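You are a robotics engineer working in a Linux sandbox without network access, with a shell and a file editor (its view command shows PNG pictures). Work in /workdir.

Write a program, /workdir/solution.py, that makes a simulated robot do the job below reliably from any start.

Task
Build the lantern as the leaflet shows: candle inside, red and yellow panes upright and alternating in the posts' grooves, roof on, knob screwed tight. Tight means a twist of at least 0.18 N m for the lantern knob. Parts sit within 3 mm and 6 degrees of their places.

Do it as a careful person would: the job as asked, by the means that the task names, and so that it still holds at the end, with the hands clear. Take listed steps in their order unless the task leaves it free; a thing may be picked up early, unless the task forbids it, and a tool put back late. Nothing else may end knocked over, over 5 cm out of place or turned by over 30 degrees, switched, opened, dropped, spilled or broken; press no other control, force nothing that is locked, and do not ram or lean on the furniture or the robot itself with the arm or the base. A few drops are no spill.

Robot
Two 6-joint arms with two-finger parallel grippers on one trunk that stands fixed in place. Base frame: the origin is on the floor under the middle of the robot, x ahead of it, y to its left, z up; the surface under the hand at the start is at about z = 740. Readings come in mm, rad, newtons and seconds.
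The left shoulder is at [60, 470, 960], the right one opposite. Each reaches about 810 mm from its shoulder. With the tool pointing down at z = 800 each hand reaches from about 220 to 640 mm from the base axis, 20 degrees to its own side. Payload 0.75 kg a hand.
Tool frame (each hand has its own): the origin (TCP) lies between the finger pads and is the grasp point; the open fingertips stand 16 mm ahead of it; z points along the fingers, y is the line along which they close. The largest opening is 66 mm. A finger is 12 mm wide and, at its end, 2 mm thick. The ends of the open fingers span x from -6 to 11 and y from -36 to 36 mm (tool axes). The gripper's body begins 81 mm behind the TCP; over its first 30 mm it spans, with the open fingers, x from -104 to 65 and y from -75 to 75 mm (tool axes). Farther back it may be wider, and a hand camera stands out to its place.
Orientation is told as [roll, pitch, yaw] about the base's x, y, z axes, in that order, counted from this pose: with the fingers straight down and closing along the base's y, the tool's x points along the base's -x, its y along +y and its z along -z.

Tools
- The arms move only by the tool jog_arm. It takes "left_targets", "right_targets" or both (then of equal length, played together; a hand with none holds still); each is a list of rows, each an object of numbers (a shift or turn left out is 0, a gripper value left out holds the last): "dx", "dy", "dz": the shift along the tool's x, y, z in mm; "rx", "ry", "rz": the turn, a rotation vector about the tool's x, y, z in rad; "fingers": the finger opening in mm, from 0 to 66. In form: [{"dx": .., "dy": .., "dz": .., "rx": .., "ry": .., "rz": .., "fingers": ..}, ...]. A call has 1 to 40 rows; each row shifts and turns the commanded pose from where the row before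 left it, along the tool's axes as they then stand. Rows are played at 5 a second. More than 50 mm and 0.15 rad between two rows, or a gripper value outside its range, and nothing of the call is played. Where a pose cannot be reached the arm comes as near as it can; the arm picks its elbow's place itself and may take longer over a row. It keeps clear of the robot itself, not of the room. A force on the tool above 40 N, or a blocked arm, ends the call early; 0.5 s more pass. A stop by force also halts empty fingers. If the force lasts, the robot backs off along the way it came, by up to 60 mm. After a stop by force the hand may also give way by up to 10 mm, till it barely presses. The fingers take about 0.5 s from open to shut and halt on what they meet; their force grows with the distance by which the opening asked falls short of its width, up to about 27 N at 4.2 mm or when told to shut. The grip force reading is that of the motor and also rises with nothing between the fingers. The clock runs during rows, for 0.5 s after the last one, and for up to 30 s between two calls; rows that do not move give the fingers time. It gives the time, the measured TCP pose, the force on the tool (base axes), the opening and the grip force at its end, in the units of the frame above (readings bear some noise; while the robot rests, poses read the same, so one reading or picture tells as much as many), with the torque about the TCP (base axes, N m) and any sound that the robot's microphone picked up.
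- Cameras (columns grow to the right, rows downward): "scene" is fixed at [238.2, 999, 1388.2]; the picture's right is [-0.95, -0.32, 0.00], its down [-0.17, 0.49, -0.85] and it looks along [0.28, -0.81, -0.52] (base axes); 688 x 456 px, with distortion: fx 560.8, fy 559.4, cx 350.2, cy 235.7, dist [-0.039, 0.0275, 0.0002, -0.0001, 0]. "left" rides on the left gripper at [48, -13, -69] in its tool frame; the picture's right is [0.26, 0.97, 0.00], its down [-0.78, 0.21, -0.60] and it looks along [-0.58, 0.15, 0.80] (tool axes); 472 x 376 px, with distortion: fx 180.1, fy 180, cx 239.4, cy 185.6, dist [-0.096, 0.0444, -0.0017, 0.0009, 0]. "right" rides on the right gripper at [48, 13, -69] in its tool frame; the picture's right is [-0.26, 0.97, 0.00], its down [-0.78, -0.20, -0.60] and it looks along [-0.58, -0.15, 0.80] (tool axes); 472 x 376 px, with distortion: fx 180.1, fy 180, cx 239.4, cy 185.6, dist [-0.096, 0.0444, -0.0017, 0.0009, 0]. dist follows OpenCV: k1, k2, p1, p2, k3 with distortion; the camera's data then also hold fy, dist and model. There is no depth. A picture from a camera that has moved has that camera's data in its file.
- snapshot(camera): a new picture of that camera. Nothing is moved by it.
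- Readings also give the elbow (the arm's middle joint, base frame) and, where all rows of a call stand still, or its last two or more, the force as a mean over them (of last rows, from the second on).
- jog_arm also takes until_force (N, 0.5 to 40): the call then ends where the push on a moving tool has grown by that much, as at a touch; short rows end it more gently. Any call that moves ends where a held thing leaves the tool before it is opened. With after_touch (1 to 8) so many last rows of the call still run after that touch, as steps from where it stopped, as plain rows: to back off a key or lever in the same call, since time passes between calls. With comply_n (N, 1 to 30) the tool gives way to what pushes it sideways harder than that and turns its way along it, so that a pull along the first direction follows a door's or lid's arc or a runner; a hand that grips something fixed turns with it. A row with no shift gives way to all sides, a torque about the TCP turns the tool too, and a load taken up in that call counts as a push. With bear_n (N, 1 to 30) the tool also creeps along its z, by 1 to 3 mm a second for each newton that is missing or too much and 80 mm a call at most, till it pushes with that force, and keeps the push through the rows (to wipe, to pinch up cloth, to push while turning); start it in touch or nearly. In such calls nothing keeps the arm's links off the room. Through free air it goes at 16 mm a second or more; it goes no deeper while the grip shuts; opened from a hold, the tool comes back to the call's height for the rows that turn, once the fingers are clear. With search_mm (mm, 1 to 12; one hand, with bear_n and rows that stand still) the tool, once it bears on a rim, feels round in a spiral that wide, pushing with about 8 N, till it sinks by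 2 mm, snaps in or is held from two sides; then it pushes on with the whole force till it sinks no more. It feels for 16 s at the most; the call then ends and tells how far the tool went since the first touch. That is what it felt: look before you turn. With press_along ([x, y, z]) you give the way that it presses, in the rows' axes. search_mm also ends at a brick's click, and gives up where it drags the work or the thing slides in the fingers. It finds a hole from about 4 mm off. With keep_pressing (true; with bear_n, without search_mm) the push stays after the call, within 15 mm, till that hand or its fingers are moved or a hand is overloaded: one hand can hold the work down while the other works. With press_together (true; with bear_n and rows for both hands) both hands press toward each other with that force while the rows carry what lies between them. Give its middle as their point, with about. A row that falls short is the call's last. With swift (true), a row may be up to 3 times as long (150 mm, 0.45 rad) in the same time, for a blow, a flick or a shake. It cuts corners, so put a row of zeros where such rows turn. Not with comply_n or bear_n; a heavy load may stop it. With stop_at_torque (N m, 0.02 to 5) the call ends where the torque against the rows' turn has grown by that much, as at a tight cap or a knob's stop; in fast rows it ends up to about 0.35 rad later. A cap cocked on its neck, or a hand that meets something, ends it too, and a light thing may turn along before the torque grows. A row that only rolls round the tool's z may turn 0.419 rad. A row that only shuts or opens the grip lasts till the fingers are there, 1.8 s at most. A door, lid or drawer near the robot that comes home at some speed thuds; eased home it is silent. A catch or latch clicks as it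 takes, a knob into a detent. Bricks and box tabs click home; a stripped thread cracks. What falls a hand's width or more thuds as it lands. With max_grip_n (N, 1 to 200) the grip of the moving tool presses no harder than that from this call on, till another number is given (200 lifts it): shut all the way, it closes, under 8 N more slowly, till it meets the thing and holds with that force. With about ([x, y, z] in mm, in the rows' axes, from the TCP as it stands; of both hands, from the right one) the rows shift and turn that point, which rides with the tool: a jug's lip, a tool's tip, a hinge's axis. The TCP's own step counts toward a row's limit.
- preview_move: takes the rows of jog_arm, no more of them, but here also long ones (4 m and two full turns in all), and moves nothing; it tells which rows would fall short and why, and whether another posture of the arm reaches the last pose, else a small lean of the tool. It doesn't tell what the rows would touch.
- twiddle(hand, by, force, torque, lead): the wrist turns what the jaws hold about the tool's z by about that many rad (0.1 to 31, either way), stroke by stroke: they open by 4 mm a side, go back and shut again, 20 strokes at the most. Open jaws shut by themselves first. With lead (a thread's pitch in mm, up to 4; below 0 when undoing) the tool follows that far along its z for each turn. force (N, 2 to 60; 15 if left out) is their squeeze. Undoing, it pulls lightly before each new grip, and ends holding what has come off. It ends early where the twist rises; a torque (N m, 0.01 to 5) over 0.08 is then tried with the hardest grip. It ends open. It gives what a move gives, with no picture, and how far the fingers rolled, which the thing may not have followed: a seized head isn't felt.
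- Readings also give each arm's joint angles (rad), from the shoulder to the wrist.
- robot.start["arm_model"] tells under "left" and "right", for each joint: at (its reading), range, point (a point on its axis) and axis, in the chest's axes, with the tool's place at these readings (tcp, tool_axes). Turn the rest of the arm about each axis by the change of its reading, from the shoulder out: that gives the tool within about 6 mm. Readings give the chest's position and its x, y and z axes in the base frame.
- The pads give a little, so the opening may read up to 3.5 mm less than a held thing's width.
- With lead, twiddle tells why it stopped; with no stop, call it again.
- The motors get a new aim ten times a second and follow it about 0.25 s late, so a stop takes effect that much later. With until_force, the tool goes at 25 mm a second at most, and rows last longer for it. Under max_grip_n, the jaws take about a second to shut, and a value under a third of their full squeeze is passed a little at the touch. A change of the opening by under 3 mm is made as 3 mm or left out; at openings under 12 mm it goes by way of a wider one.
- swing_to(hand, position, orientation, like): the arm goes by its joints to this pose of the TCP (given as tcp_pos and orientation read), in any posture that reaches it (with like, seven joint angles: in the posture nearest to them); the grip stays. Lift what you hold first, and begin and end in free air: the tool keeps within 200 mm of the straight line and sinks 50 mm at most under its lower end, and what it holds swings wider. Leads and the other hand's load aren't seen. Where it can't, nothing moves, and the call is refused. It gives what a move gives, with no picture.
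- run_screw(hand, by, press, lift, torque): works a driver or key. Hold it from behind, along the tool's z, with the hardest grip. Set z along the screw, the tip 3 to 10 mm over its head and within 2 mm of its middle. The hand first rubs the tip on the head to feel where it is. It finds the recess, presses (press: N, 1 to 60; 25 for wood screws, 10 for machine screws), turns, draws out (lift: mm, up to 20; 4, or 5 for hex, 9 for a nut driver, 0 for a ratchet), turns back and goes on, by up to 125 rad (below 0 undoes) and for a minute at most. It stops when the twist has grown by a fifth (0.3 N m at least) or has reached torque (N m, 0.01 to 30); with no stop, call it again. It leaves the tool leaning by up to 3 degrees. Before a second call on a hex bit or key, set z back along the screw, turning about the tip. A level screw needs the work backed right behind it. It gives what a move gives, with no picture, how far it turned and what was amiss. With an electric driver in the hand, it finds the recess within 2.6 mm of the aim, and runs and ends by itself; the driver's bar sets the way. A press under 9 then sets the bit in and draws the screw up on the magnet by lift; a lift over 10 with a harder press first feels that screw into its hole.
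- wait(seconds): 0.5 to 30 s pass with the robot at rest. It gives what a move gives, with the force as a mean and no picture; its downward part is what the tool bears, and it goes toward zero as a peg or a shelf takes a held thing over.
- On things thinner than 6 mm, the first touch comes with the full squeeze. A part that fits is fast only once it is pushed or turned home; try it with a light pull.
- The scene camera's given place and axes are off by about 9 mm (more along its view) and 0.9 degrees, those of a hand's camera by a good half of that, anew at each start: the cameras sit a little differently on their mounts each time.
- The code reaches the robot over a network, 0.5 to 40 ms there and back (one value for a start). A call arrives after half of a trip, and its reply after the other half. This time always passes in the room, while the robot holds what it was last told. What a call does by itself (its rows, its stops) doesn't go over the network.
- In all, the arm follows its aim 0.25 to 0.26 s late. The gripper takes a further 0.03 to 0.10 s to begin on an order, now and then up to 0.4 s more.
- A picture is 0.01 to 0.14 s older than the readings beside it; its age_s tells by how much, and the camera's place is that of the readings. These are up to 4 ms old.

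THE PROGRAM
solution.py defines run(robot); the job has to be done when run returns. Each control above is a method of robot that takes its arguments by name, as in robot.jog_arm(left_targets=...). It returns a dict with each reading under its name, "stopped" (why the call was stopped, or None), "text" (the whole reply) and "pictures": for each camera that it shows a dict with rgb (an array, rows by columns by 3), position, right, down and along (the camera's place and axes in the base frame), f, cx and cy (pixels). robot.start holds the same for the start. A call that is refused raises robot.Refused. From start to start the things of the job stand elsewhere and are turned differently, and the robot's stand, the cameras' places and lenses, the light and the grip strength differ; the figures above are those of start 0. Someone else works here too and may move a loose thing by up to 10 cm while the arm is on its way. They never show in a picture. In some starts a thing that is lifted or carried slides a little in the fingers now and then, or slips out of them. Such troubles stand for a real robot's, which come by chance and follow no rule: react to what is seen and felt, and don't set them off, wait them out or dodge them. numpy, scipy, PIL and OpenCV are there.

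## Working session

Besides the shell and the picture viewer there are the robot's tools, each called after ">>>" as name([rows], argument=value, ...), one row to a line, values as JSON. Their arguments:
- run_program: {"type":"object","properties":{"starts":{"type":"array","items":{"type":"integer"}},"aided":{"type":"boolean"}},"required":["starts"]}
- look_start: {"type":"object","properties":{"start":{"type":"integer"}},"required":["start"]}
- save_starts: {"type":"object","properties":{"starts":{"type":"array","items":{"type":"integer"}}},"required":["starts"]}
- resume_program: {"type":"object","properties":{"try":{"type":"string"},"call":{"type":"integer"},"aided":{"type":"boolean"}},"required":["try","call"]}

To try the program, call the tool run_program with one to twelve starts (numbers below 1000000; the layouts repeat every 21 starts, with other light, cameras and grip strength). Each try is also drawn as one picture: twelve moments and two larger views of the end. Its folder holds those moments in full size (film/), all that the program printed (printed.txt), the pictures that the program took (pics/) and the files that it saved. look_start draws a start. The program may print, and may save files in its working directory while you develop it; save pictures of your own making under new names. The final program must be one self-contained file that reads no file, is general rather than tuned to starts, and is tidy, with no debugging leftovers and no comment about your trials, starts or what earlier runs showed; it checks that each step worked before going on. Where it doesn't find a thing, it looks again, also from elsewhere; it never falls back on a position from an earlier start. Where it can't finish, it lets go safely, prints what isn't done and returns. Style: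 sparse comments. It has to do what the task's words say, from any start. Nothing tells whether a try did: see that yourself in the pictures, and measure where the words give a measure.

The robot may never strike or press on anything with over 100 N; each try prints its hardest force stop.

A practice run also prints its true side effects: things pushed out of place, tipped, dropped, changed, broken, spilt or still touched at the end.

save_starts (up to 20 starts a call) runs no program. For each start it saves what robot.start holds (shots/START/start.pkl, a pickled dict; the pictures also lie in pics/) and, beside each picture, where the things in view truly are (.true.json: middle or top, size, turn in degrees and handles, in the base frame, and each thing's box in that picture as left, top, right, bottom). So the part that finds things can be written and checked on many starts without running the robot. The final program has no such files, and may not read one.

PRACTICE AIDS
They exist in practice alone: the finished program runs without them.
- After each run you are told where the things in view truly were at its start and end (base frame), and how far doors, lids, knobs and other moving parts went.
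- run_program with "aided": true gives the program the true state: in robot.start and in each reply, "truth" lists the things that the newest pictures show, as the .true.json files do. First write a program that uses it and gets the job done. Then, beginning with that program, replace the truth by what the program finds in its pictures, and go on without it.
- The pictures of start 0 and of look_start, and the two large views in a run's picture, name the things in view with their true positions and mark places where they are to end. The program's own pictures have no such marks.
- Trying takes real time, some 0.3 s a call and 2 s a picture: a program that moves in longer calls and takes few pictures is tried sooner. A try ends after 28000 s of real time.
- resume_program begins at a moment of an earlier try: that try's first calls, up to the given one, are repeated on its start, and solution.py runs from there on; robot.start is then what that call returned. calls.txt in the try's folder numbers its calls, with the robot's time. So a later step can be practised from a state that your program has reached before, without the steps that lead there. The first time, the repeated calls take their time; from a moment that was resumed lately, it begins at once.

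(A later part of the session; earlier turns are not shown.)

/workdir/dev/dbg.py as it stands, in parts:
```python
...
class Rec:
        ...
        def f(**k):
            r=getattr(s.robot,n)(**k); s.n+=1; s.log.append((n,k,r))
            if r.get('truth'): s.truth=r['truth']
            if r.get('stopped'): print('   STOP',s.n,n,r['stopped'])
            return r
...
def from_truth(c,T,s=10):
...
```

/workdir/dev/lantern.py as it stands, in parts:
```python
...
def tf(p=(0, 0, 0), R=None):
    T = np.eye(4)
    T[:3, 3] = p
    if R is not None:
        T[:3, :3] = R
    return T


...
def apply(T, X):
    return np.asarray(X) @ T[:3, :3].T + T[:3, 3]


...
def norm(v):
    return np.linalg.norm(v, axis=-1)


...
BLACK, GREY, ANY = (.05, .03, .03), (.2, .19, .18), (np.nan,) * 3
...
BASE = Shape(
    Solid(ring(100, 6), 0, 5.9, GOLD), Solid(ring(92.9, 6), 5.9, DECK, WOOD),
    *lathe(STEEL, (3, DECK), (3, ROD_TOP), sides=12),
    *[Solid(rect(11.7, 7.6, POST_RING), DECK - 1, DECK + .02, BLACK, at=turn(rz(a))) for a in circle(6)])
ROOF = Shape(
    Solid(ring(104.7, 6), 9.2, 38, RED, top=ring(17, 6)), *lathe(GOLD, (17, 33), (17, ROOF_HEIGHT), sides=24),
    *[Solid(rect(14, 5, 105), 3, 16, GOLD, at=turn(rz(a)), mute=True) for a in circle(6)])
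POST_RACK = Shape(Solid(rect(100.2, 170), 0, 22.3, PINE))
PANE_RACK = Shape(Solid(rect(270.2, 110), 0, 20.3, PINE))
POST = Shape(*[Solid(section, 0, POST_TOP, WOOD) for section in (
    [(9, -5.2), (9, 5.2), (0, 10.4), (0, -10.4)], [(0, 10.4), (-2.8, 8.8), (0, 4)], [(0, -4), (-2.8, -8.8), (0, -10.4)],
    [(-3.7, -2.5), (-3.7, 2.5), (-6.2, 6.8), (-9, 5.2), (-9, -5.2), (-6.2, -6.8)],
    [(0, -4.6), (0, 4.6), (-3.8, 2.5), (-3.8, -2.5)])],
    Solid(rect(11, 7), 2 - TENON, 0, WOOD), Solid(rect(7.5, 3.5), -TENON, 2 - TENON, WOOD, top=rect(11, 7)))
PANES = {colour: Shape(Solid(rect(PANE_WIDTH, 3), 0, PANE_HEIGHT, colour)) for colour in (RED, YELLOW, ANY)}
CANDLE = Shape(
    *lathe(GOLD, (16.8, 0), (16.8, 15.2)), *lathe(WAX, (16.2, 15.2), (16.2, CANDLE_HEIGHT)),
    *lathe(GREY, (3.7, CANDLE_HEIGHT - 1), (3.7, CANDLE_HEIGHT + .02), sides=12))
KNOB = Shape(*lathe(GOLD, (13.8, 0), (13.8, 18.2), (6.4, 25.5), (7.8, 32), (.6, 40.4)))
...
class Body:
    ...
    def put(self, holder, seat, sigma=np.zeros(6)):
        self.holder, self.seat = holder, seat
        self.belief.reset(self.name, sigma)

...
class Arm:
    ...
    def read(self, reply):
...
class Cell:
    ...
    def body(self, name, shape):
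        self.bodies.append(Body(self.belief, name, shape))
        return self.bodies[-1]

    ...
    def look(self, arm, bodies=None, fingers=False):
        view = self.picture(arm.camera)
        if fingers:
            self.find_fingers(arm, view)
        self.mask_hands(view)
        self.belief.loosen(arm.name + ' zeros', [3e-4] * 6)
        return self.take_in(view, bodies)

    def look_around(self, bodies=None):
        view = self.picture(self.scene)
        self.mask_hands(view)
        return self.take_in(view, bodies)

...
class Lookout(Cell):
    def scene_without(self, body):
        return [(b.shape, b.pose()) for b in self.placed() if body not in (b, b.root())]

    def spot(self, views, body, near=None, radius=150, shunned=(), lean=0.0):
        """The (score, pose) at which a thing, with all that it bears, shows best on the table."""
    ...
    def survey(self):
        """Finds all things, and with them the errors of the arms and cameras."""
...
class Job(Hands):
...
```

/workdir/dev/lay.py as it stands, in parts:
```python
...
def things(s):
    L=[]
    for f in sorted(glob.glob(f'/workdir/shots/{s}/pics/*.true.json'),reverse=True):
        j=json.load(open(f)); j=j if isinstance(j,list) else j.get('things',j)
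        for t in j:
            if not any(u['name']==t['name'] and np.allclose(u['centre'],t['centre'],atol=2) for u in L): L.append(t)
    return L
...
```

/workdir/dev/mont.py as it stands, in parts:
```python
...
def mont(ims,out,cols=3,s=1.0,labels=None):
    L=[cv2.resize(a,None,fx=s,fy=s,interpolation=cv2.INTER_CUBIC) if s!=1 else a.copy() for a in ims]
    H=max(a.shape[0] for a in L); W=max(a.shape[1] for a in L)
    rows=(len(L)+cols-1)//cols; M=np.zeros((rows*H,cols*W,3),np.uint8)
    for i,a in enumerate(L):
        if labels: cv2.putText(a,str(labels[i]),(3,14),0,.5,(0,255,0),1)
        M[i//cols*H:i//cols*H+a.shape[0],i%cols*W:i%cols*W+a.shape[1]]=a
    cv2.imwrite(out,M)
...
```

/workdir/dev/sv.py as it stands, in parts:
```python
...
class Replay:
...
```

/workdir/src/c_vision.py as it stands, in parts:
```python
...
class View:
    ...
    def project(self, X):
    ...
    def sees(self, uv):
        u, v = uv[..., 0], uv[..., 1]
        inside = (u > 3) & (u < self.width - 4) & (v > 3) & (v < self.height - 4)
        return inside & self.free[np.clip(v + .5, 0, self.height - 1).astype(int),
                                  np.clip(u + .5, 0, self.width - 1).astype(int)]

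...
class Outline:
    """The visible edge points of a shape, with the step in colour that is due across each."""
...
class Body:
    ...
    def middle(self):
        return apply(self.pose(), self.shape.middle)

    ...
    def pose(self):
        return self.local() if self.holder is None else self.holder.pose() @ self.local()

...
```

```bash
cd /workdir && cat src/g_plans.py src/h_skills.py src/i_job.py
```

```text
# ---------------------------------------------------------------- choosing how to carry a thing

class Hold:
    """A way to pinch a thing: the tool's pose in the thing's frame. Only a final hold serves to put it down."""

    def __init__(self, point, heading, tilt, width, cost=0.0, final=True):
        self.pose = leaning(point, heading, np.radians(tilt)) @ tf(-PINCH)
        self.tilt, self.width, self.opening, self.cost, self.final = tilt, width, width + 20, cost, final

    def balls(self, opening):
        B = hand_balls(opening)
        return np.c_[apply(self.pose, B[:, :3]), B[:, 3]]


class Handling:
    """The holds for a kind of thing, which looks the same after each of so many equal turns."""

    def __init__(self, holds, spins, level=False):
        self.holds, self.spins, self.level = holds, turns(spins), level

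    @lru_cache(None)
    def passes(self, given):
        """The (cost, hold, spin) with which the other hand can take the thing over."""
        options, A = [], given.balls(given.width)
        for hold in () if self.level else self.holds:
            B = np.vstack([hold.balls(hold.width), hold.balls(hold.opening)])
            for spin in self.spins[::max(len(self.spins) // 8, 1)]:
                gaps = cdist(A[:, :3], apply(spin, B[:, :3])) - A[:, 3:] - B[:, 3]
                fingers, hands = gaps.min(), gaps[np.ix_(A[:, 3] > 11, B[:, 3] > 11)].min()
                if fingers > 5 and hands > 20:
                    options.append((hold.cost + (max(45 - hands, 0) / 25) ** 2 + max(9 - fingers, 0) / 3, hold, spin))
        return options


class Grasp:
    """One hand's turn at a thing. If it takes over from the other hand, meeting is where that one holds it."""

    def __init__(self, arm, hold, spin):
        self.arm, self.hold, self.spin, self.meeting = arm, hold, spin, None


class Plan:
    def __init__(self, cost, body, grasps, target=None):
        self.cost, self.body, self.grasps, self.target = cost, body, grasps, target

    def __lt__(self, other):
        return self.cost < other.cost


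def cheapest(plans):
    return min((plan for plan in plans if plan), default=None)


def axis_holds(height, width, tilts, headings=(0,), final=True):
    return [Hold((0, 0, height), heading, tilt, width, cost, final)
            for tilt, cost in tilts.items() for heading in headings]


BASE_HANDLING = Handling(axis_holds(
    ROD_TOP - 26, 6, {0: .3, -15: .2, 20: .5, -30: 0, -45: 0, -60: .3, -75: 1, 40: 1.5, 60: 2.5, 75: 3},
    circle(3) / 6), 6, level=True)
ROOF_HANDLING = Handling(axis_holds(
    47, 34, {0: 0, -15: .4, 15: .4, -30: 1, 30: 1, -42: 2, 42: 2}, circle(3) / 6), 6, level=True)
CANDLE_HANDLING = Handling(
    axis_holds(36, 32, {60: .3, 72: .6})
    + axis_holds(58, 32, {sign * tilt: tilt / 150 for tilt in (0, 25, 42, 48, 54, 60, 66, 72) for sign in (1, -1)}), 72)
KNOB_HANDLING = Handling(
    [Hold((-PINCH[0], 0, 10), 0, 0, 28)]
    + axis_holds(9, 28, {90: 0, -90: 0, 110: .3, -110: .3, 130: .8, -128: .8, 70: .5, -70: .5, 180: 0}, final=False)
    + axis_holds(11, 28, {25: .3, -25: .3, 45: .6, -38: .6}, final=False), 24)
POST_HANDLING = Handling([Hold((0, 0, POST_TOP - 18), np.pi / 2 + k * SIXTH, tilt, 18, (tilt / 25) ** 2 + (k % 3 > 0))
                          for k in range(6) for tilt in (0, -15, 15, -30, 30)], 1)
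PANE_TOP_HOLDS = [Hold((3, 0, PANE_HEIGHT - 16), heading, tilt, 3, cost) for heading, tilt, cost in (
    (0, 0, 0), (0, -12, 0), (0, -25, .6), (0, -38, 1.5), (np.pi, 22, .6), (np.pi, 35, 1.2))]
PANE_HANDLING = Handling(PANE_TOP_HOLDS + [
    Hold((-19, 0, height), heading, tilt, 3, cost, final=False) for heading, tilt, height, cost in (
        (0, 78, 72, 0), (0, 70, 70, .3), (0, 85, 78, .3), (0, 60, 70, .6), (0, 45, 85, 1),
        (np.pi, -60, 80, .5), (np.pi, -45, 85, .8))], 2)

MEETING_TURNS = Rotation.from_euler('yxz', grid(circle(16), (-.35, 0, .35), (-.5, 0, .5))).as_matrix()
MEETING_PLACES = grid((330, 400, 470), (-110, 0, 110), (960, 1040))


def taking(G):
    return np.stack([G @ lift(-50), G @ lift(-22), G, lift(25) @ G], -3)


def placing(G, entry):
    return np.stack([lift(entry + 20) @ G, lift(entry / 2) @ G, G, G @ lift(-35)], -3)


class Planner(Lookout):
    def first_grasps(self, space, body, handling):
        if body.holder is space.arm:
            yield Plan(0, body, [body.grasp])
        for hold in () if body.holder in self.arms else handling.holds:
            G = body.pose() @ handling.spins @ hold.pose
            slope = np.abs(G[:, 2, 1])
            options = space.ranked(taking(G), hold.opening, np.where(slope > .45, np.inf, hold.cost + 6 * slope))
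            for cost, k in islice(options, 6 if handling.level else 1):
                yield Plan(cost, body, [Grasp(space.arm, hold, handling.spins[k])])

    def meeting(self, spaces, body, giver, taker):
        """The (cost, pose) of the thing in the air at which it passes most easily from hand to hand."""
        tools = {giver.arm: giver.hold.pose, taker.arm: taker.spin @ taker.hold.pose}
        across = apply(tools[self.left], (0, 0, -HAND)) - apply(tools[self.right], (0, 0, -HAND))
        R = MEETING_TURNS @ Rotation.align_vectors([(0, 1, 0)], [across])[0].as_matrix()
        M = np.tile(np.eye(4), (len(MEETING_PLACES), len(R), 1, 1))
        M[..., :3, :3], M[..., :3, 3] = R, MEETING_PLACES[:, None] - R @ giver.hold.pose[:3, 3]
        M = M.reshape(-1, 4, 4)
        guess, best = (1 - M[:, 2, 2]) / 2, (np.inf, None)
        ways = {arm: np.stack([M @ G @ lift(-55), M @ G], 1) for arm, G in tools.items()}
        postures = {arm: arm.solve(way.reshape(-1, 4, 4)).reshape(-1, 2, 6) for arm, way in ways.items()}
        for Q in postures.values():
            guess = guess + np.maximum(strain(Q[:, 0]), strain(Q[:, 1]))
        for k in np.argsort(guess)[:60]:
            if guess[k] >= best[0] - .2:
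                break
            if spaces[giver.arm].gaps(np.pad(apply(M[k], body.shape.points), ((0, 0), (0, 1)))).min() > 25:
                cost = guess[k] + sum(spaces[arm].tightness(postures[arm][k], ways[arm][k], 45, 30) for arm in tools)
                best = min(best, (cost, M[k]), key=first)
        return best

    def can_carry(self, space, body, grasp, target, entry):
        G = body.pose() @ grasp.spin @ grasp.hold.pose
        ends = grasp.arm.solve(np.array([lift(25) @ G, lift(entry + 20) @ target @ grasp.hold.pose]))
        return Route(space, grasp.hold.width, self.bulk(body, G), level=True).find(*ends, 25) is not None

    def choose(self, bodies, handling, targets, entry=None, costs=0.0):
        """The easiest plan to bring one of some like things to one of the targets, if need be from hand to hand.

        With an entry the targets are seats that begin to engage at that height, else places on the table."""
        without = {body: {arm: Space(self, arm, [body], alone=True) for arm in self.arms} for body in [None, *bodies]}
        queue = sorted(plan for space in without[None].values() for body in bodies
                       for plan in self.first_grasps(space, body, handling))
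        done, best = set(), Plan(np.inf, None, [])
        while queue and queue[0].cost < best.cost - .2:
            plan = heappop(queue)
            body, last, after = plan.body, plan.grasps[-1], without[plan.body]
            if (last.arm, last.hold) in done:
                continue
            if len(plan.grasps) > 1 and last.meeting is None:
                more, last.meeting = self.meeting(after, body, plan.grasps[-2], last)
                heappush(queue, Plan(plan.cost + more, body, plan.grasps))
                continue
            if not handling.level:
                done.add((last.arm, last.hold))
            if last.hold.final or entry is None:
                ways = placing(np.array(targets) @ last.hold.pose, entry or 10)
                for cost, k in after[last.arm].ranked(ways, last.hold.width + 12, plan.cost + costs, best.cost):
                    if not handling.level or self.can_carry(after[last.arm], body, last, targets[k], entry or 10):
                        best = Plan(cost, body, plan.grasps, targets[k])
                        break
            for cost, hold, spin in handling.passes(last.hold) if len(plan.grasps) < 3 else ():
                heappush(queue, Plan(plan.cost + 3 + cost, body, plan.grasps + [Grasp(self.other(last.arm), hold, spin)]))
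        return best if best.grasps else None
# ---------------------------------------------------------------- taking and placing

SEARCH = [(0, 0), (0, 0), (0, 1.5), (0, -1.5), (1.5, 0), (-1.5, 0), (0, 0)]


class Hands(Planner):
    def take(self, body, grasp):
        arm, hold = grasp.arm, grasp.hold

        def back(distance):
            return body.pose() @ grasp.spin @ hold.pose @ lift(-distance)

        self.go(arm, back(50), hold.opening)
        self.sight(arm, body)
        self.move(arm, back(24))
        self.sight(arm, body)
        self.move(arm, back(0), step=9)
        arm.settle(back(0), PINCH, 1.2)
        st(arm, 'at ' + body.name, back(0))  #dev
        arm.grip(0)
        st(arm, 'shut', back(0))  #dev
        if not hold.width - 4.5 < arm.opening < hold.width + 3:
            raise Trouble(f'the fingers did not close on the {body.name}')
        off = inv(back(0) @ tf(PINCH)) @ arm.pose() @ tf(PINCH)
        off = tf(off[:3, 3] * [1, 0, 1], ry(rv(off[:3, :3])[1]))
        body.put(arm, inv(hold.pose @ tf(PINCH) @ off @ tf(-PINCH)))
        body.grasp = grasp
        self.doubt(body)

    def fetch(self, plan):
        """Picks a thing up and passes it on until the last hand of the plan has it."""
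        body, arm = plan.body, plan.grasps[0].arm
        print('fetch', body.name, f'{plan.cost:.1f}', '>'.join(f'{g.arm.name[0]}{g.hold.tilt}' for g in plan.grasps), plan.target[:3, 3].round())  #dev
        if len(plan.grasps) == 1:
            self.park(self.other(arm))
        if body.holder is not arm:
            self.take(body, plan.grasps[0])
            self.move(arm, lift(38 if body is self.base else 25) @ arm.pose(), step=8, learn=0)
        for grasp in plan.grasps[1:]:
            self.go(arm, grasp.meeting @ inv(body.local()))
            self.sight(arm, body)
            self.take(body, grasp)
            self.withdraw(arm, 55)
            arm = grasp.arm
        return arm

    def withdraw(self, arm, distance=35):
        arm.grip(min(arm.opening + 14, 66))
        self.move(arm, arm.pose() @ lift(-distance), step=12)

    def set_down(self, arm, T, level=False):
        body = self.held(arm)
        self.go(arm, lift(30) @ T @ inv(body.local()), level=level)
        self.sight(arm, body)
        self.move(arm, lift(-1) @ T @ inv(body.local()), step=5, learn=0)
        body.put(None, T)
        self.doubt(body, 2)
        self.withdraw(arm)

    def inspect(self, arm, G):
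        """Measures how the held thing sits in the fingers, against bare table close to the tool pose G."""
        body, space = self.held(arm), Space(self, arm)
        scene = [(b.shape, b.pose()) for b in self.placed() if b is not body] + [(STAND, np.eye(4))]
        eye = (inv(arm.pose()) @ arm.camera.pose())[:3, 3]
        rays = apply(body.local(), body.shape.corners[:, None] + grid(*[(-9, 9)] * 3)).reshape(-1, 3)[::3] - eye
        load, best = self.bulk(body, arm.pose()), (np.inf, G)
        for shift in sorted(grid(*[np.arange(-240, 241, 30)] * 2, (0, 50, 100)), key=norm):
            T, cost = tf(shift) @ G, norm(shift) / 250
            q = arm.solve(T)
            if cost < best[0] and strain(q) < 4 and space.gaps(arm.balls(q, T, arm.opening, load)).min() > 15:
                cost += 5 * (cast(scene, apply(T, eye), rays @ T[:3, :3].T)[0] < 1e8).mean()
                best = min(best, (cost, T), key=first)
        self.go(arm, best[1])
        self.doubt(body)
        self.look(arm)

    def insert(self, arm, seat, entry, tip=(0, 0, 0), level=False, inspect=False):
        """Lowers the held part into its seat in the base; it begins to engage at the height entry."""
        body = self.held(arm)

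        def tool(height, shift=(0, 0)):
            return self.base.pose() @ seat @ tf((*shift, height)) @ inv(body.local())

        def place():
            return apply(inv(self.base.pose() @ seat) @ body.pose(), tip) - tip

        for shift in SEARCH:
            if inspect:
                self.inspect(arm, tool(entry + 20))
                sp(self, body, seat, tip, 'inspected')  #dev
            else:
                self.doubt(body)
            self.go(arm, tool(entry + 20), level=level)
            for attempt in range(3):
                self.doubt(self.base, 1 if attempt == 0 else .1)
                self.look(arm, [b for b in self.placed() if b is not body or not inspect])
                self.move(arm, *[tool(entry + 18, shift)] * (attempt > 0), tool(entry + 6, shift), step=6, learn=.6)
                sp(self, body, seat, tip, f'over {shift}')  #dev
                if norm(place()[:2] - shift) < 1.3:
                    break
            self.move(arm, tool(entry + 2, shift), tool(entry - 6, shift), step=2.5, learn=0)
            sp(self, body, seat, tip, 'tried')  #dev
            if place()[2] < entry - 3:
                break
            self.move(arm, tool(entry + 20, shift), step=6, learn=0)
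        else:
            raise Trouble(f'the {body.name} does not go in')
        self.move(arm, tool(-4), step=9, learn=0)
        sp(self, body, seat, tip, 'home')  #dev
        if place()[2] > 2.5:
            raise Trouble(f'the {body.name} sticks')
        body.put(self.base, seat, SEATED)
        self.withdraw(arm)
# ---------------------------------------------------------------- the job

ROOF_SEAT = 132.0
KNOB_SEAT = ROOF_SEAT + ROOF_HEIGHT


def post_seat(k):
    return turn(rz(k * SIXTH)) @ tf((POST_RING, 0, DECK))


def pane_seat(k):
    return turn(rz((k + .5) * SIXTH)) @ tf((POST_RING * np.cos(SIXTH / 2), 0, DECK), rz(np.pi / 2))


PANE_TOOLS = np.array([[[[lift(h) @ pane_seat(k) @ flip @ hold.pose for h in (0, POST_TOP + 25)]
                         for hold in PANE_TOP_HOLDS] for flip in turns(2)] for k in range(6)])


class Job(Hands):
    site = None

    def reach(self, arm, xy):
        return norm(np.asarray(xy)[..., :2] - arm.shoulder[:2])

    def shift(self, plan):
        if plan is None:
            raise Trouble('a part is out of reach')
        self.set_down(self.fetch(plan), plan.target, plan.body is self.base)

    def fit(self, plan, entry, tip=(0, 0, 0)):
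        if plan is None:
            raise Trouble('a part is out of reach')
        seat = inv(self.base.pose()) @ plan.target
        self.insert(self.fetch(plan), seat, entry, tip, plan.body is self.roof, plan.body in self.posts + self.panes)

    # Where things go on the table

    def site_cost(self, T):
        """How hard the left arm finds the work on a base that stands at T."""
        cost = strain(self.left.solve(T @ PANE_TOOLS.reshape(-1, 4, 4))).reshape(PANE_TOOLS.shape[:4]).max(3)
        cost = (cost + [hold.cost for hold in PANE_TOP_HOLDS]).min((1, 2))
        return cost.max() + cost.mean()

    def sites(self):
        """Free places for the base within easy reach of the left arm, as (cost, pose)."""
        (x0, y0), (x1, y1) = self.span
        S = grid(np.arange(x0 + 52, x1 - 100, 10), np.arange(y0 + 100, y1 + 58, 10), circle(6) / 6)
        S = S[(self.reach(self.left, S) < 560) & (self.reach(self.left, S) > 300)]
        corners = ring(100, 6)
        rim = np.linspace(corners, np.roll(corners, 1, 0), 5, endpoint=False).reshape(-1, 2) @ [1, 1j]
        rims = (S[:, :2] @ [1, 1j])[:, None] + rim * np.exp(1j * S[:, 2:])
        small = [b for b in (self.candle, self.knob) if b.holder is None]
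        room = self.floor_gaps(np.stack([rims.real, rims.imag], -1), [self.base, *small]).min(1)
        room = np.minimum(room, self.floor_gaps(S[:, :2], [self.base, *small]))
        cost = ((np.maximum(36 - room, 0) / 16) ** 2 + norm(S[:, :2] - self.base.pose()[:2, 3]) / 150
                + np.maximum(x0 + 80 - S[:, 0], 0) / 30 + np.maximum(S[:, 1] + 60 - y1, 0) / 60
                + sum(2.5 * (norm(S[:, :2] - b.middle()[:2]) < 135) for b in small))
        sites = [(cost[k] + self.site_cost(flat(*S[k])), flat(*S[k])) for k in np.flatnonzero(room > 11)]
        return sorted((site for site in sites if site[0] < np.inf), key=first)

    def spots(self, body):
        """Free places for a thing that is in the way, better the more room they have."""
        (x0, y0), (x1, y1) = self.span
        size = 100 if body is self.base else 22
        S = grid(np.arange(x0 + size * .6 + 15, x1 - size, 30), np.arange(y0 + size, y1 - size, 30))
        room = self.floor_gaps(S, [body]) - size
        if body is not self.base:
            room = np.minimum(room, norm(S - (self.base.pose() if self.site is None else self.site)[:2, 3]) - 100 - size)
        reach = self.reach(self.left, S) if body is self.base else np.minimum(*(self.reach(a, S) for a in self.arms))
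        cost = ((np.maximum((40 if body is self.base else 100) - room, 0) / 45) ** 2 + np.maximum(reach - 500, 0) / 45
                + np.maximum(380 - reach, 0) / 45 + norm(S - body.middle()[:2]) / 400)
        chosen = []
        for k in np.argsort(cost):
            if room[k] > 20 and len(chosen) < 12 and all(norm(S[k] - xy) > 50 for _, xy in chosen):
                chosen.append((cost[k], S[k]))
        return chosen

    def set_aside(self, body, handling, onward=None, limit=np.inf):
        """A plan to move a thing to a free spot, if given one from which onward() finds a plan within the limit."""
        options = []
        for cost, xy in self.spots(body):
            targets = [flat(*xy, 0) @ handling.spins]
            if body is self.knob:
                targets += [flat(*xy, yaw) @ lying(KNOB) @ handling.spins for yaw in circle(8)]
            options += [(cost, group) for group in targets]
        best = None
        for _ in range(14):
            if not options:
                break
            targets = np.concatenate([group for _, group in options])
            plan = self.choose([body], handling, targets, costs=np.repeat([c for c, _ in options], len(handling.spins)))
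            if plan is None or plan.cost + 3 > limit or onward is None:
                return best if onward else plan
            with self.supposing({body: (None, plan.target)}):
                rest = onward()
            if rest and plan.cost + rest.cost < limit:
                best, limit = plan, plan.cost + rest.cost - 1
            options = [(c, group) for c, group in options if np.abs(group - plan.target).max((1, 2)).min() > 1e-6]
        return best

    def mount(self, body, handling, plan_for, *details):
        """Fits a thing, or first moves it to where that is easier."""
        plan = plan_for()
        detour = self.set_aside(body, handling, plan_for, plan.cost - 1 if plan else np.inf) if (
            plan is None or plan.cost > 11) else None
        if detour:
            return self.shift(detour)
        self.fit(plan, *details)

    # The steps

    def place_base(self):
        sites = self.sites()
        if not sites:
            raise Trouble('there is no room for the base within reach')
        cost, self.site = sites[0]
        print('site', self.site[:2, 3].round(), f'cost {cost:.1f} now {self.site_cost(self.base.pose()):.1f}')  #dev
        for body, handling in ((self.candle, CANDLE_HANDLING), (self.knob, KNOB_HANDLING)):
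            if body.holder is None and norm(body.middle()[:2] - self.site[:2, 3]) < 135:
                return self.shift(self.set_aside(body, handling))
        self.shift(self.choose([self.base], BASE_HANDLING, self.site @ turns(6)) or self.set_aside(self.base, BASE_HANDLING))

    def candle_plan(self):
        return self.choose([self.candle], CANDLE_HANDLING, self.base.pose() @ lift(DECK) @ turns(48), ROD_TOP - DECK)

    def mount_candle(self):
        self.mount(self.candle, CANDLE_HANDLING, self.candle_plan, ROD_TOP - DECK)

    def loose(self, parts):
        """The parts that are still to be mounted; only the one in hand, if there is one."""
        return [p for p in parts if p.holder in self.arms] or [p for p in parts if p.holder is not self.base]

    def free_seats(self, parts, seat):
        taken = [p.seat[:3, 3] for p in parts if p.holder is self.base]
        return [k for k in range(6) if all(norm(seat(k)[:3, 3] - p) > 20 for p in taken)]

    def mount_post(self):
        far = max(self.free_seats(self.posts, post_seat),
                  key=lambda k: self.reach(self.left, (self.base.pose() @ post_seat(k))[:3, 3]))
        plan = self.choose(self.loose(self.posts), POST_HANDLING, [self.base.pose() @ post_seat(far)], TENON)
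        self.fit(plan, TENON, (0, 0, -TENON))

    def pane_plan(self, shape, parity):
        seats = [self.base.pose() @ pane_seat(k) @ flip for k in self.free_seats(self.panes, pane_seat)
                 if k % 2 == parity for flip in turns(2)]
        return self.choose([p for p in self.loose(self.panes) if p.shape is shape], PANE_HANDLING, seats, POST_TOP)

    def mount_pane(self):
        self.fit(cheapest([self.pane_plan(PANES[RED], 0), self.pane_plan(PANES[YELLOW], 1)]), POST_TOP)

    def mount_roof(self):
        seats = self.base.pose() @ lift(ROOF_SEAT) @ turns(6)
        self.fit(self.choose([self.roof], ROOF_HANDLING, seats, 66), ROD_TOP - ROOF_SEAT - 6)

    def knob_plan(self):
        return self.choose([self.knob], KNOB_HANDLING, self.base.pose() @ lift(KNOB_SEAT) @ turns(12), 15)

    def mount_knob(self):
        self.mount(self.knob, KNOB_HANDLING, self.knob_plan, ROD_TOP - KNOB_SEAT)

    def next_step(self):
        if self.site_cost(self.base.pose()) > (3 if self.site is None else 12):
            return self.place_base
        for parts, step in (([self.candle], self.mount_candle), (self.posts, self.mount_post),
                            (self.panes, self.mount_pane), ([self.roof], self.mount_roof), ([self.knob], self.mount_knob)):
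            if self.loose(parts):
                return step
        return None
```

```bash
cd /workdir && cat dev/dbg.py dev/mock.py dev/sv.py dev/dc.py dev/build.py dev/mont.py; cat solution.py | head -60; ls runs | head -80
```

```text
import pickle, time, os
import lantern as LN
from lantern import *
np.set_printoptions(precision=2,suppress=True,linewidth=200)
def draw(view,s=2,tint=True):
    im=cv2.resize(view.rgb[...,::-1],None,fx=s,fy=s,interpolation=cv2.INTER_CUBIC)
    if tint:
        m=cv2.resize((~view.free).astype('uint8'),None,fx=s,fy=s); im[cv2.morphologyEx(m,cv2.MORPH_GRADIENT,np.ones((2,2)))>0]=(255,120,0)
    for b,E in getattr(view,'outlines',{}).items():
        uv=getattr(E,'final',E.uv); miss=np.abs(((uv-E.found)*E.normal).sum(1))
        for u,w,m in zip(uv,E.weight,miss):
            x,y=np.round((u+.5)*s-.5).astype(int); im[max(y,0):y+(2 if s>2 else 1),max(x,0):x+(2 if s>2 else 1)]=(0,255,0) if w>0 and m<1 else (255,0,255)
    return im
class Rec:
    """records all calls"""
    def __init__(s,robot): s.robot=robot; s.log=[('start',{},robot.start)]; s.start=robot.start; s.Refused=robot.Refused; s.truth=robot.start.get('truth'); s.n=0
    def __getattr__(s,n):
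        def f(**k):
            r=getattr(s.robot,n)(**k); s.n+=1; s.log.append((n,k,r))
            if r.get('truth'): s.truth=r['truth']
            if r.get('stopped'): print('   STOP',s.n,n,r['stopped'])
            return r
        return f
    def save(s): pickle.dump(s.log,open('log.pkl','wb'))
    def true(s,name): return [(t['centre'],t['yaw'],t['tilt']) for t in s.truth if name in t['name']]
def hook(rec,quiet=False):
    os.makedirs('ov',exist_ok=True); ab=LN.absorb
    def absorb(belief,view,camera,bodies,backdrop):
        bodies=list(bodies); ab(belief,view,camera,bodies,backdrop)
        for b,E in view.outlines.items(): E.final=view.project(apply(b.pose(),E.X))
        if bodies and 'finger' in bodies[0].name: return
        cv2.imwrite(f'ov/{rec.n:04d}_{camera.name}.jpg',draw(view,3),[1,88])
        if not quiet: print(f'  [{rec.n} {camera.name}]',' '.join(f"{b.name.replace(' ','')}:{b.fit:.2f}/{b.points}" for b in bodies if b.points))
    LN.absorb=absorb
def from_truth(c,T,s=10):
    def one(n): return [t for t in T if n in t['name']]
    sg=[s,s,0,0,0,s/100]
    for b,n in ((c.base,'base'),(c.roof,'roof'),(c.candle,'candle')):
        t=one(n)[0]; b.put(None,flat(*t['centre'][:2],np.radians(t['yaw'])),sg if n!='candle' else [s,s,0,0,0,0])
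    t=one('knob')[0]; c.knob.put(None,flat(*t['centre'][:2],np.radians(t['yaw']),754)@turn(ry(np.pi/2))@lift(-20),[0,s,s,.2,0,0])
    ts=one('post'); c.post_rack.put(None,flat(*np.mean([t['centre'][:2] for t in ts],0),np.radians(ts[0]['yaw'])),sg)
    for k,p in enumerate(c.posts): p.put(c.post_rack,tf((25*(1-2*(k//3)),55*(k%3-1),22.)),[.2,.2,0,.005,.005,.02])
    ts=one('pane'); c.pane_rack.put(None,flat(*np.mean([t['centre'][:2] for t in ts],0),np.radians(ts[0]['yaw']))@tf((0,2.8,0)),sg)
    for k,p in enumerate(c.panes): p.put(c.pane_rack,tf((93*(k%3-1),32*(2*(k//3)-1),8.),rx(.052)),[.4,.3,0,.01,.002,.005])
    for k,p in enumerate(c.panes): p.shape=PANES[RED if k%2 else YELLOW]
    X=np.vstack([apply(b.pose(),b.shape.corners) for b in c.bodies])[:,:2]; c.span=np.array([X.min(0),X.max(0)])
def ckpt(c,rec,name,extra=None):
    rb=c.robot; c.robot=None
    for a in c.arms: a.robot=None
    pickle.dump((c,extra),open(f'ck_{name}.pkl','wb')); c.robot=rb
    for a in c.arms: a.robot=rb
    print(f'CKPT {name} call {rec.n}')
def restore(rec,path):
    c,extra=pickle.load(open(path,'rb')); c.robot=rec
    for a in c.arms: a.robot=rec
    for b,sh in [(c.base,BASE),(c.roof,ROOF),(c.candle,CANDLE),(c.knob,KNOB),(c.post_rack,POST_RACK),(c.pane_rack,PANE_RACK)]+[(p,POST) for p in c.posts]: b.shape=sh
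    for p in c.panes: p.shape=PANES[RED if p.shape.solids[0].colours[0,1]<.3 else YELLOW]
    return c,extra
def st(a,tag='',goal=None):
    r=a.reply; T=a.pose(); n=a.name
    e='' if goal is None else (inv(goal)@T)[:3,3].round(1)
    if tag=='shut': print(f"   {tag} t={r['time']:.0f} err={e} w={a.opening} g={a.squeeze}")
def sp(c,body,seat,tip,tag):
    D=inv(c.base.pose()@seat)@body.pose(); a=body.holder; r=a.reply
    x=f" inhand={(c.belief[body.name]*[1,1,1,57,57,57]).round(1)} fit={body.fit:.2f}/{body.points}"
    if tag=='inspected': return print('   insp'+x)
    print(f"   {tag:8s} t={r['time']:.0f} tip={(apply(D,tip)-tip).round(1)} rot={(rv(D[:3,:3])*57.3).round(1)} Fz={r[a.name+'_wrist_force'][2]}"+(x if tag[:4]=='over' and not body.name.startswith(('post','pane')) else ''))
LN.st=st; LN.sp=sp
def near(rec,c,body):
    n=body.name.split()[0]; m=body.middle(); L=sorted(rec.true(n),key=lambda t:norm(t[0]-m)); print('   TRUE',body.name,L[:1],'est',m.round(1),round(np.degrees(yaw_of(body.pose()))))
def calibrate(c):
    big=[c.base,c.roof,c.post_rack,c.pane_rack]
    for a,R in ((c.left,c.post_rack),(c.right,c.pane_rack)):
        p=R.pose()[:3,3]; d=p[:2]-a.shoulder[:2]; h=np.arctan2(d[1],d[0]); p=np.r_[a.shoulder[:2]+unit(d)*min(norm(d),430),1020]
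        for i,(dh,t) in enumerate(((0,0),(-1.3*a.side,0),(-2.2*a.side,-.5),(1.2*a.side,-.3))):
            c.go(a,leaning(p,h+dh,t),40); c.look(a,big if i<2 else None,fingers=True)
        park(c,a)
def park(c,a): c.park(a)
import os; os.environ['OMP_NUM_THREADS']=os.environ['OPENBLAS_NUM_THREADS']='1'
from dbg import *; import lay,sys,io,contextlib,traceback
class Fake:
    Refused=Exception
    def __init__(s,st): s.start=st
rows=[0]
def follow(a,path,fingers=None,**k):
    a.q=np.array(path[-1]); rows[0]+=len(path)+3
    if fingers is not None: a.opening=fingers
def grip(a,o,force=200): a.opening=o if o else a.want; rows[0]+=6
Arm.follow=follow; Arm.grip=grip; Arm.settle=lambda *a,**k:True
LN.st=LN.sp=lambda *a:None
tk=Job.take
def take(c,b,p,*a,**k): p.arm.want=p.hold.width; return tk(c,b,p,*a,**k)
Job.take=take; Job.look=lambda *a,**k:None
def one(s,jit=0):
    c=Job(Fake(pickle.load(open(f'/workdir/shots/{s}/start.pkl','rb')))); from_truth(c,lay.things(s)); rows[0]=0
    for a in c.arms: a.q=a.joints_for(leaning((330,a.side*520,1050),0,0))
    out=io.StringIO(); t0=time.time(); res='ok'
    with contextlib.redirect_stdout(out):
        try:
            for n in range(30):
                step=c.next_step()
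                if step is None: break
                step()
            else: res='LOOP'
        except Trouble as e: res=f'FAIL {step.__name__} {e} @'+'/'.join(f'{f.name}' for f in traceback.extract_tb(e.__traceback__)[2:]).replace('take/take','take')
    L=out.getvalue().splitlines()
    def short(l):
        w=l.replace('[',' ').replace(']',' ').split()
        if w[0]!='fetch': return l
        n=w[1]; cost,ch=w[-5:-3]
        if (n=='post' and float(cost)<3) or (n=='pane' and float(cost)<7) or (n=='roof' and float(cost)<2): return ''
        return f"{n}:{cost}/{ch}"+(f"@{w[-3]}{w[-2]}" if float(w[-1])<760 and n!='base' else '')
    print(s,res,f'cpu{time.time()-t0:.0f} move{rows[0]/5:.0f}s |',' '.join(filter(None,map(short,L))),flush=True)
if __name__=='__main__':
    from multiprocessing import Pool
    S=[int(a) for a in sys.argv[1:]] or range(20)
    with Pool(2) as p: p.map(one,S,1)
import os; os.environ['OMP_NUM_THREADS']=os.environ['OPENBLAS_NUM_THREADS']='1'
from dbg import *; import lay,sys,io,contextlib
class Replay:
    Refused=Exception
    def __init__(s,L): s.start=L[0][2]
    def snapshot(s,camera): return s.now
def one(s):
    L=pickle.load(open(f'/workdir/runs/023_start{s}/log.pkl','rb')); rb=Replay(L); c=Job(rb); t=Job(rb); from_truth(t,lay.things(s))
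    def outlooks():
        V=[]
        for n,k,r in L[1:]:
            if n!='snapshot':
                for x in c.arms: x.read(r)
                continue
            rb.now=r
            V.append(c.look_around([]) if k['camera']=='scene' else c.look(c.left if k['camera']=='left' else c.right,[],fingers=True))
        return V
    def find(body,views):
        sc,T=c.spot(views,body); body.put(None,T)
    c.outlooks=outlooks; c.find=find; o=io.StringIO(); t0=time.time()
    with contextlib.redirect_stdout(o): c.survey()
    D=np.array([getattr(c,n).middle()-getattr(t,n).middle() for n in ('base','roof','post_rack','pane_rack','candle','knob')])[:,:2]
    ky=np.degrees(np.arccos(c.knob.pose()[:3,2]@t.knob.pose()[:3,2]))
    return f"{s} cpu{time.time()-t0:.0f} err {norm(D-np.median(D,0)).round()} knob{ky:.0f} col{[p.shape for p in c.panes]==[p.shape for p in t.panes]} "+' '.join(re.sub(r'@\[.*?\]','',l).strip() for l in o.getvalue().splitlines()[-4:])
import re
if __name__=='__main__':
    from multiprocessing import Pool
    with Pool(2) as p: print('\n'.join(p.map(one,[int(a) for a in sys.argv[1:]] or [0,2,3,5,6,7,9,12,14,15],1)))
from mock import *
def why(sp_,poses,op):
    a=sp_.arm; Q=a.solve(np.array(poses))
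    if np.isnan(Q).any(): return 'far'
    if strain(Q).max()==np.inf:
        lo=np.array([-2, -1.5, .45, -2.4, .2, -2.82]); hi=np.array([2, 1.175, 2.75, 2.4, 2, 2.82])
        return 'lim'+''.join(f'{k}{"-+"[int((Q[:,k]>hi[k]).any())]}' for k in range(6) if ((Q[:,k]<lo[k])|(Q[:,k]>hi[k])).any())
    if np.abs(np.diff(Q,axis=0)).max()>1.2: return 'flip'
    return 'hit' if sp_.cost(poses,op)==np.inf else 'OK%.0f'%sp_.cost(poses,op)
from collections import Counter
def table(c,b,H):
    print(b.name,b.middle().round(),'reach',[round(c.reach(a,b.middle())) for a in c.arms])
    for a in c.arms:
        sp_=Space(c,a,(),True)
        for h in H.holds:
            Gs=[b.pose()@turn(rz(x))@h.pose for x in H.spins]
            C=Counter(why(sp_,[G @ lift(-50), G @ lift(-22), G, lift(25) @ G],h.opening) for G in Gs if abs(G[2,1])<.45); C.pop('far',0)
            if C: print('  ',a.name[0],h.tilt,dict(C))
def setup(s,n=1):
    c=Job(Fake(pickle.load(open(f'/workdir/shots/{s}/start.pkl','rb')))); from_truth(c,lay.things(s))
    for a in c.arms: a.q=a.joints_for(leaning((330,a.side*520,1050),0,0))
    with contextlib.redirect_stdout(io.StringIO()):
        for k in range(n): c.next_step()()
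    return c
if __name__=='__main__':
    for s in (4,9,12):
        c=setup(s); print(s); table(c,c.candle,CANDLE_HANDLING)
    c=setup(5,15); table(c,c.knob,KNOB_HANDLING)
import glob,re,sys
def build(final=False):
    s='\n\n'.join(open(f).read() for f in sorted(glob.glob('/workdir/src/*.py')))
    if final: s=''.join(l for l in s.splitlines(True) if not l.rstrip().endswith('#dev'))
    return s
if __name__=='__main__':
    open('/workdir/dev/lantern.py','w').write(build())
    if 'final' in sys.argv: open('/workdir/solution.py','w').write(build(True))
import sys,cv2,numpy as np
def mont(ims,out,cols=3,s=1.0,labels=None):
    L=[cv2.resize(a,None,fx=s,fy=s,interpolation=cv2.INTER_CUBIC) if s!=1 else a.copy() for a in ims]
    H=max(a.shape[0] for a in L); W=max(a.shape[1] for a in L)
    rows=(len(L)+cols-1)//cols; M=np.zeros((rows*H,cols*W,3),np.uint8)
    for i,a in enumerate(L):
        if labels: cv2.putText(a,str(labels[i]),(3,14),0,.5,(0,255,0),1)
        M[i//cols*H:i//cols*H+a.shape[0],i%cols*W:i%cols*W+a.shape[1]]=a
    cv2.imwrite(out,M)
if __name__=='__main__':
    cols=int(sys.argv[1]); s=float(sys.argv[2]); fs=sys.argv[3:]
    mont([cv2.imread(f) for f in fs],'/workdir/tmp/m.png',cols,s,[f.split('/')[-1] for f in fs])
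import sys; sys.path.insert(0,'/workdir/dev')
from dbg import *
OUTLOOKS=((430,430,1070,0,.15),(420,170,1060,0,.15),(460,330,1040,-1.4,0),(570,300,1030,-2.7,-.5),(440,230,1030,1.1,0))
def run(robot):
    rec=Rec(robot)
    try:
        c=Job(rec)
        for a in c.arms:
            c.park(c.other(a))
            for x,y,z,h,t in OUTLOOKS:
                c.go(a,leaning((x,a.side*y,z),a.side*h,t),36); c.picture(a.camera)
        c.park(c.right); c.picture(c.scene)
    finally: rec.save()
002_start1
003_start0
004_start0
005_start0
006_start0
006_start2
006_start4
007_start0
007_start4
008_start18
009_start18
010_start17
011_start19
012_start1
012_start19
013_start19
014_start19
015_start19
016_start19
017_start19
018_start19
019_start19
020_start19
021_start19
022_start0
022_start10
022_start12
022_start14
022_start15
022_start2
022_start3
022_start5
022_start6
022_start7
022_start8
022_start9
023_start0
023_start12
023_start14
023_start15
023_start2
023_start3
023_start5
023_start6
023_start7
023_start9
```

```bash
cd /workdir && python3 dev/build.py && cat dev/lay.py | head -20 && cat > dev/sv2.py <<'EOF'
import os; os.environ['OMP_NUM_THREADS']=os.environ['OPENBLAS_NUM_THREADS']='1'
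from dbg import *; import lay,sys,io,contextlib
from sv import Replay
def prep(s):
    """survey up to the large things; returns cell, views, truth cell"""
    L=pickle.load(open(f'/workdir/runs/023_start{s}/log.pkl','rb')); rb=Replay(L); c=Job(rb); t=Job(rb); from_truth(t,lay.things(s)); V=[]
    def outlooks():
        for n,k,r in L[1:]:
            if n!='snapshot':
                for x in c.arms: x.read(r)
                continue
            rb.now=r
            V.append(c.look_around([]) if k['camera']=='scene' else c.look(c.left if k['camera']=='left' else c.right,[],fingers=True))
        return V
    def find(body,views):
        if body in (c.knob,c.candle): raise StopIteration
        sc,T=c.spot(views,body); body.put(None,T)
    c.outlooks=outlooks; c.find=find
    with contextlib.redirect_stdout(io.StringIO()):
        try: c.survey()
        except StopIteration: pass
    del c.outlooks, c.find
    D=np.median([getattr(c,n).middle()-getattr(t,n).middle() for n in ('base','roof','post_rack','pane_rack')],0)*[1,1,0]
    c.robot=None
    for a in c.arms: a.robot=None
    for v in V: v.blurs={}
    pickle.dump((c,V,tf(D)@t.candle.pose(),tf(D)@t.knob.pose()),open(f'/workdir/tmp/sv{s}.pkl','wb'))
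def load(s):
    c,V,Tc,Tk=pickle.load(open(f'/workdir/tmp/sv{s}.pkl','rb'))
    for b,sh in [(c.base,BASE),(c.roof,ROOF),(c.candle,CANDLE),(c.knob,KNOB),(c.post_rack,POST_RACK),(c.pane_rack,PANE_RACK)]+[(p,POST) for p in c.posts]+[(p,PANES[ANY]) for p in c.panes]: b.shape=sh
    c.__class__=Job
    return c,V,Tc,Tk
ALL=[0,2,3,5,6,7,9,12,14,15]
if __name__=='__main__':
    from multiprocessing import Pool
    with Pool(2) as p: p.map(prep,ALL,1)
EOF
cd dev && time python3 sv2.py && cat > cv1.py <<'EOF'
from sv2 import *
from mont import mont
ims=[]
for s in (2,6,7,9,14,15):
    c,V,Tc,Tk=load(s); X=apply(Tc,CANDLE.points)
    best=sorted(V,key=lambda v:-v.sees(v.project(X)).mean()*v.f[0]/norm(X[0]-v.T[:3,3]))[:5]
    for v in best:
        m=v.project(X).mean(0); k=4
        M=np.array([[k,0,128-k*m[0]],[0,k,128-k*m[1]]]); im=cv2.warpAffine(v.rgb[...,::-1],M,(256,256),flags=cv2.INTER_CUBIC)
        E=Outline(v,CANDLE,Tc,c.scene_without(c.candle))
        for u in E.uv: x,y=np.round(M@[*u,1]).astype(int); im[y:y+2,x:x+2]=(0,255,0)
        ims.append(im)
mont(ims,'/workdir/tmp/m.png',5)
EOF
python3 cv1.py
```

```text
import json,glob,pickle,numpy as np,cv2
def things(s):
    L=[]
    for f in sorted(glob.glob(f'/workdir/shots/{s}/pics/*.true.json'),reverse=True):
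        j=json.load(open(f)); j=j if isinstance(j,list) else j.get('things',j)
        for t in j:
            if not any(u['name']==t['name'] and np.allclose(u['centre'],t['centre'],atol=2) for u in L): L.append(t)
    return L
if __name__=='__main__':
    from mont import mont
    ims=[]
    for s in range(20):
        L=things(s); k=.25; im=np.full((200,380,3),255,np.uint8)
        P=lambda p:(int(190-p[1]*k),int(215-p[0]*k))
        for y in (470,-470):
            for r in (490,600): cv2.circle(im,P((60,y)),int(r*k),(200,200,200),1)
        cv2.line(im,P((290,800)),P((290,-800)),(200,200,200))
        for t in L:
            n=t['name']; c=t['centre']; a=np.radians(t['yaw']); d=np.array([np.cos(a),np.sin(a)])
            if 'base' in n: cv2.circle(im,P(c),int(100*k),(0,0,120),2)
real	1m32.600s
user	2m52.051s
sys	0m1.314s
```

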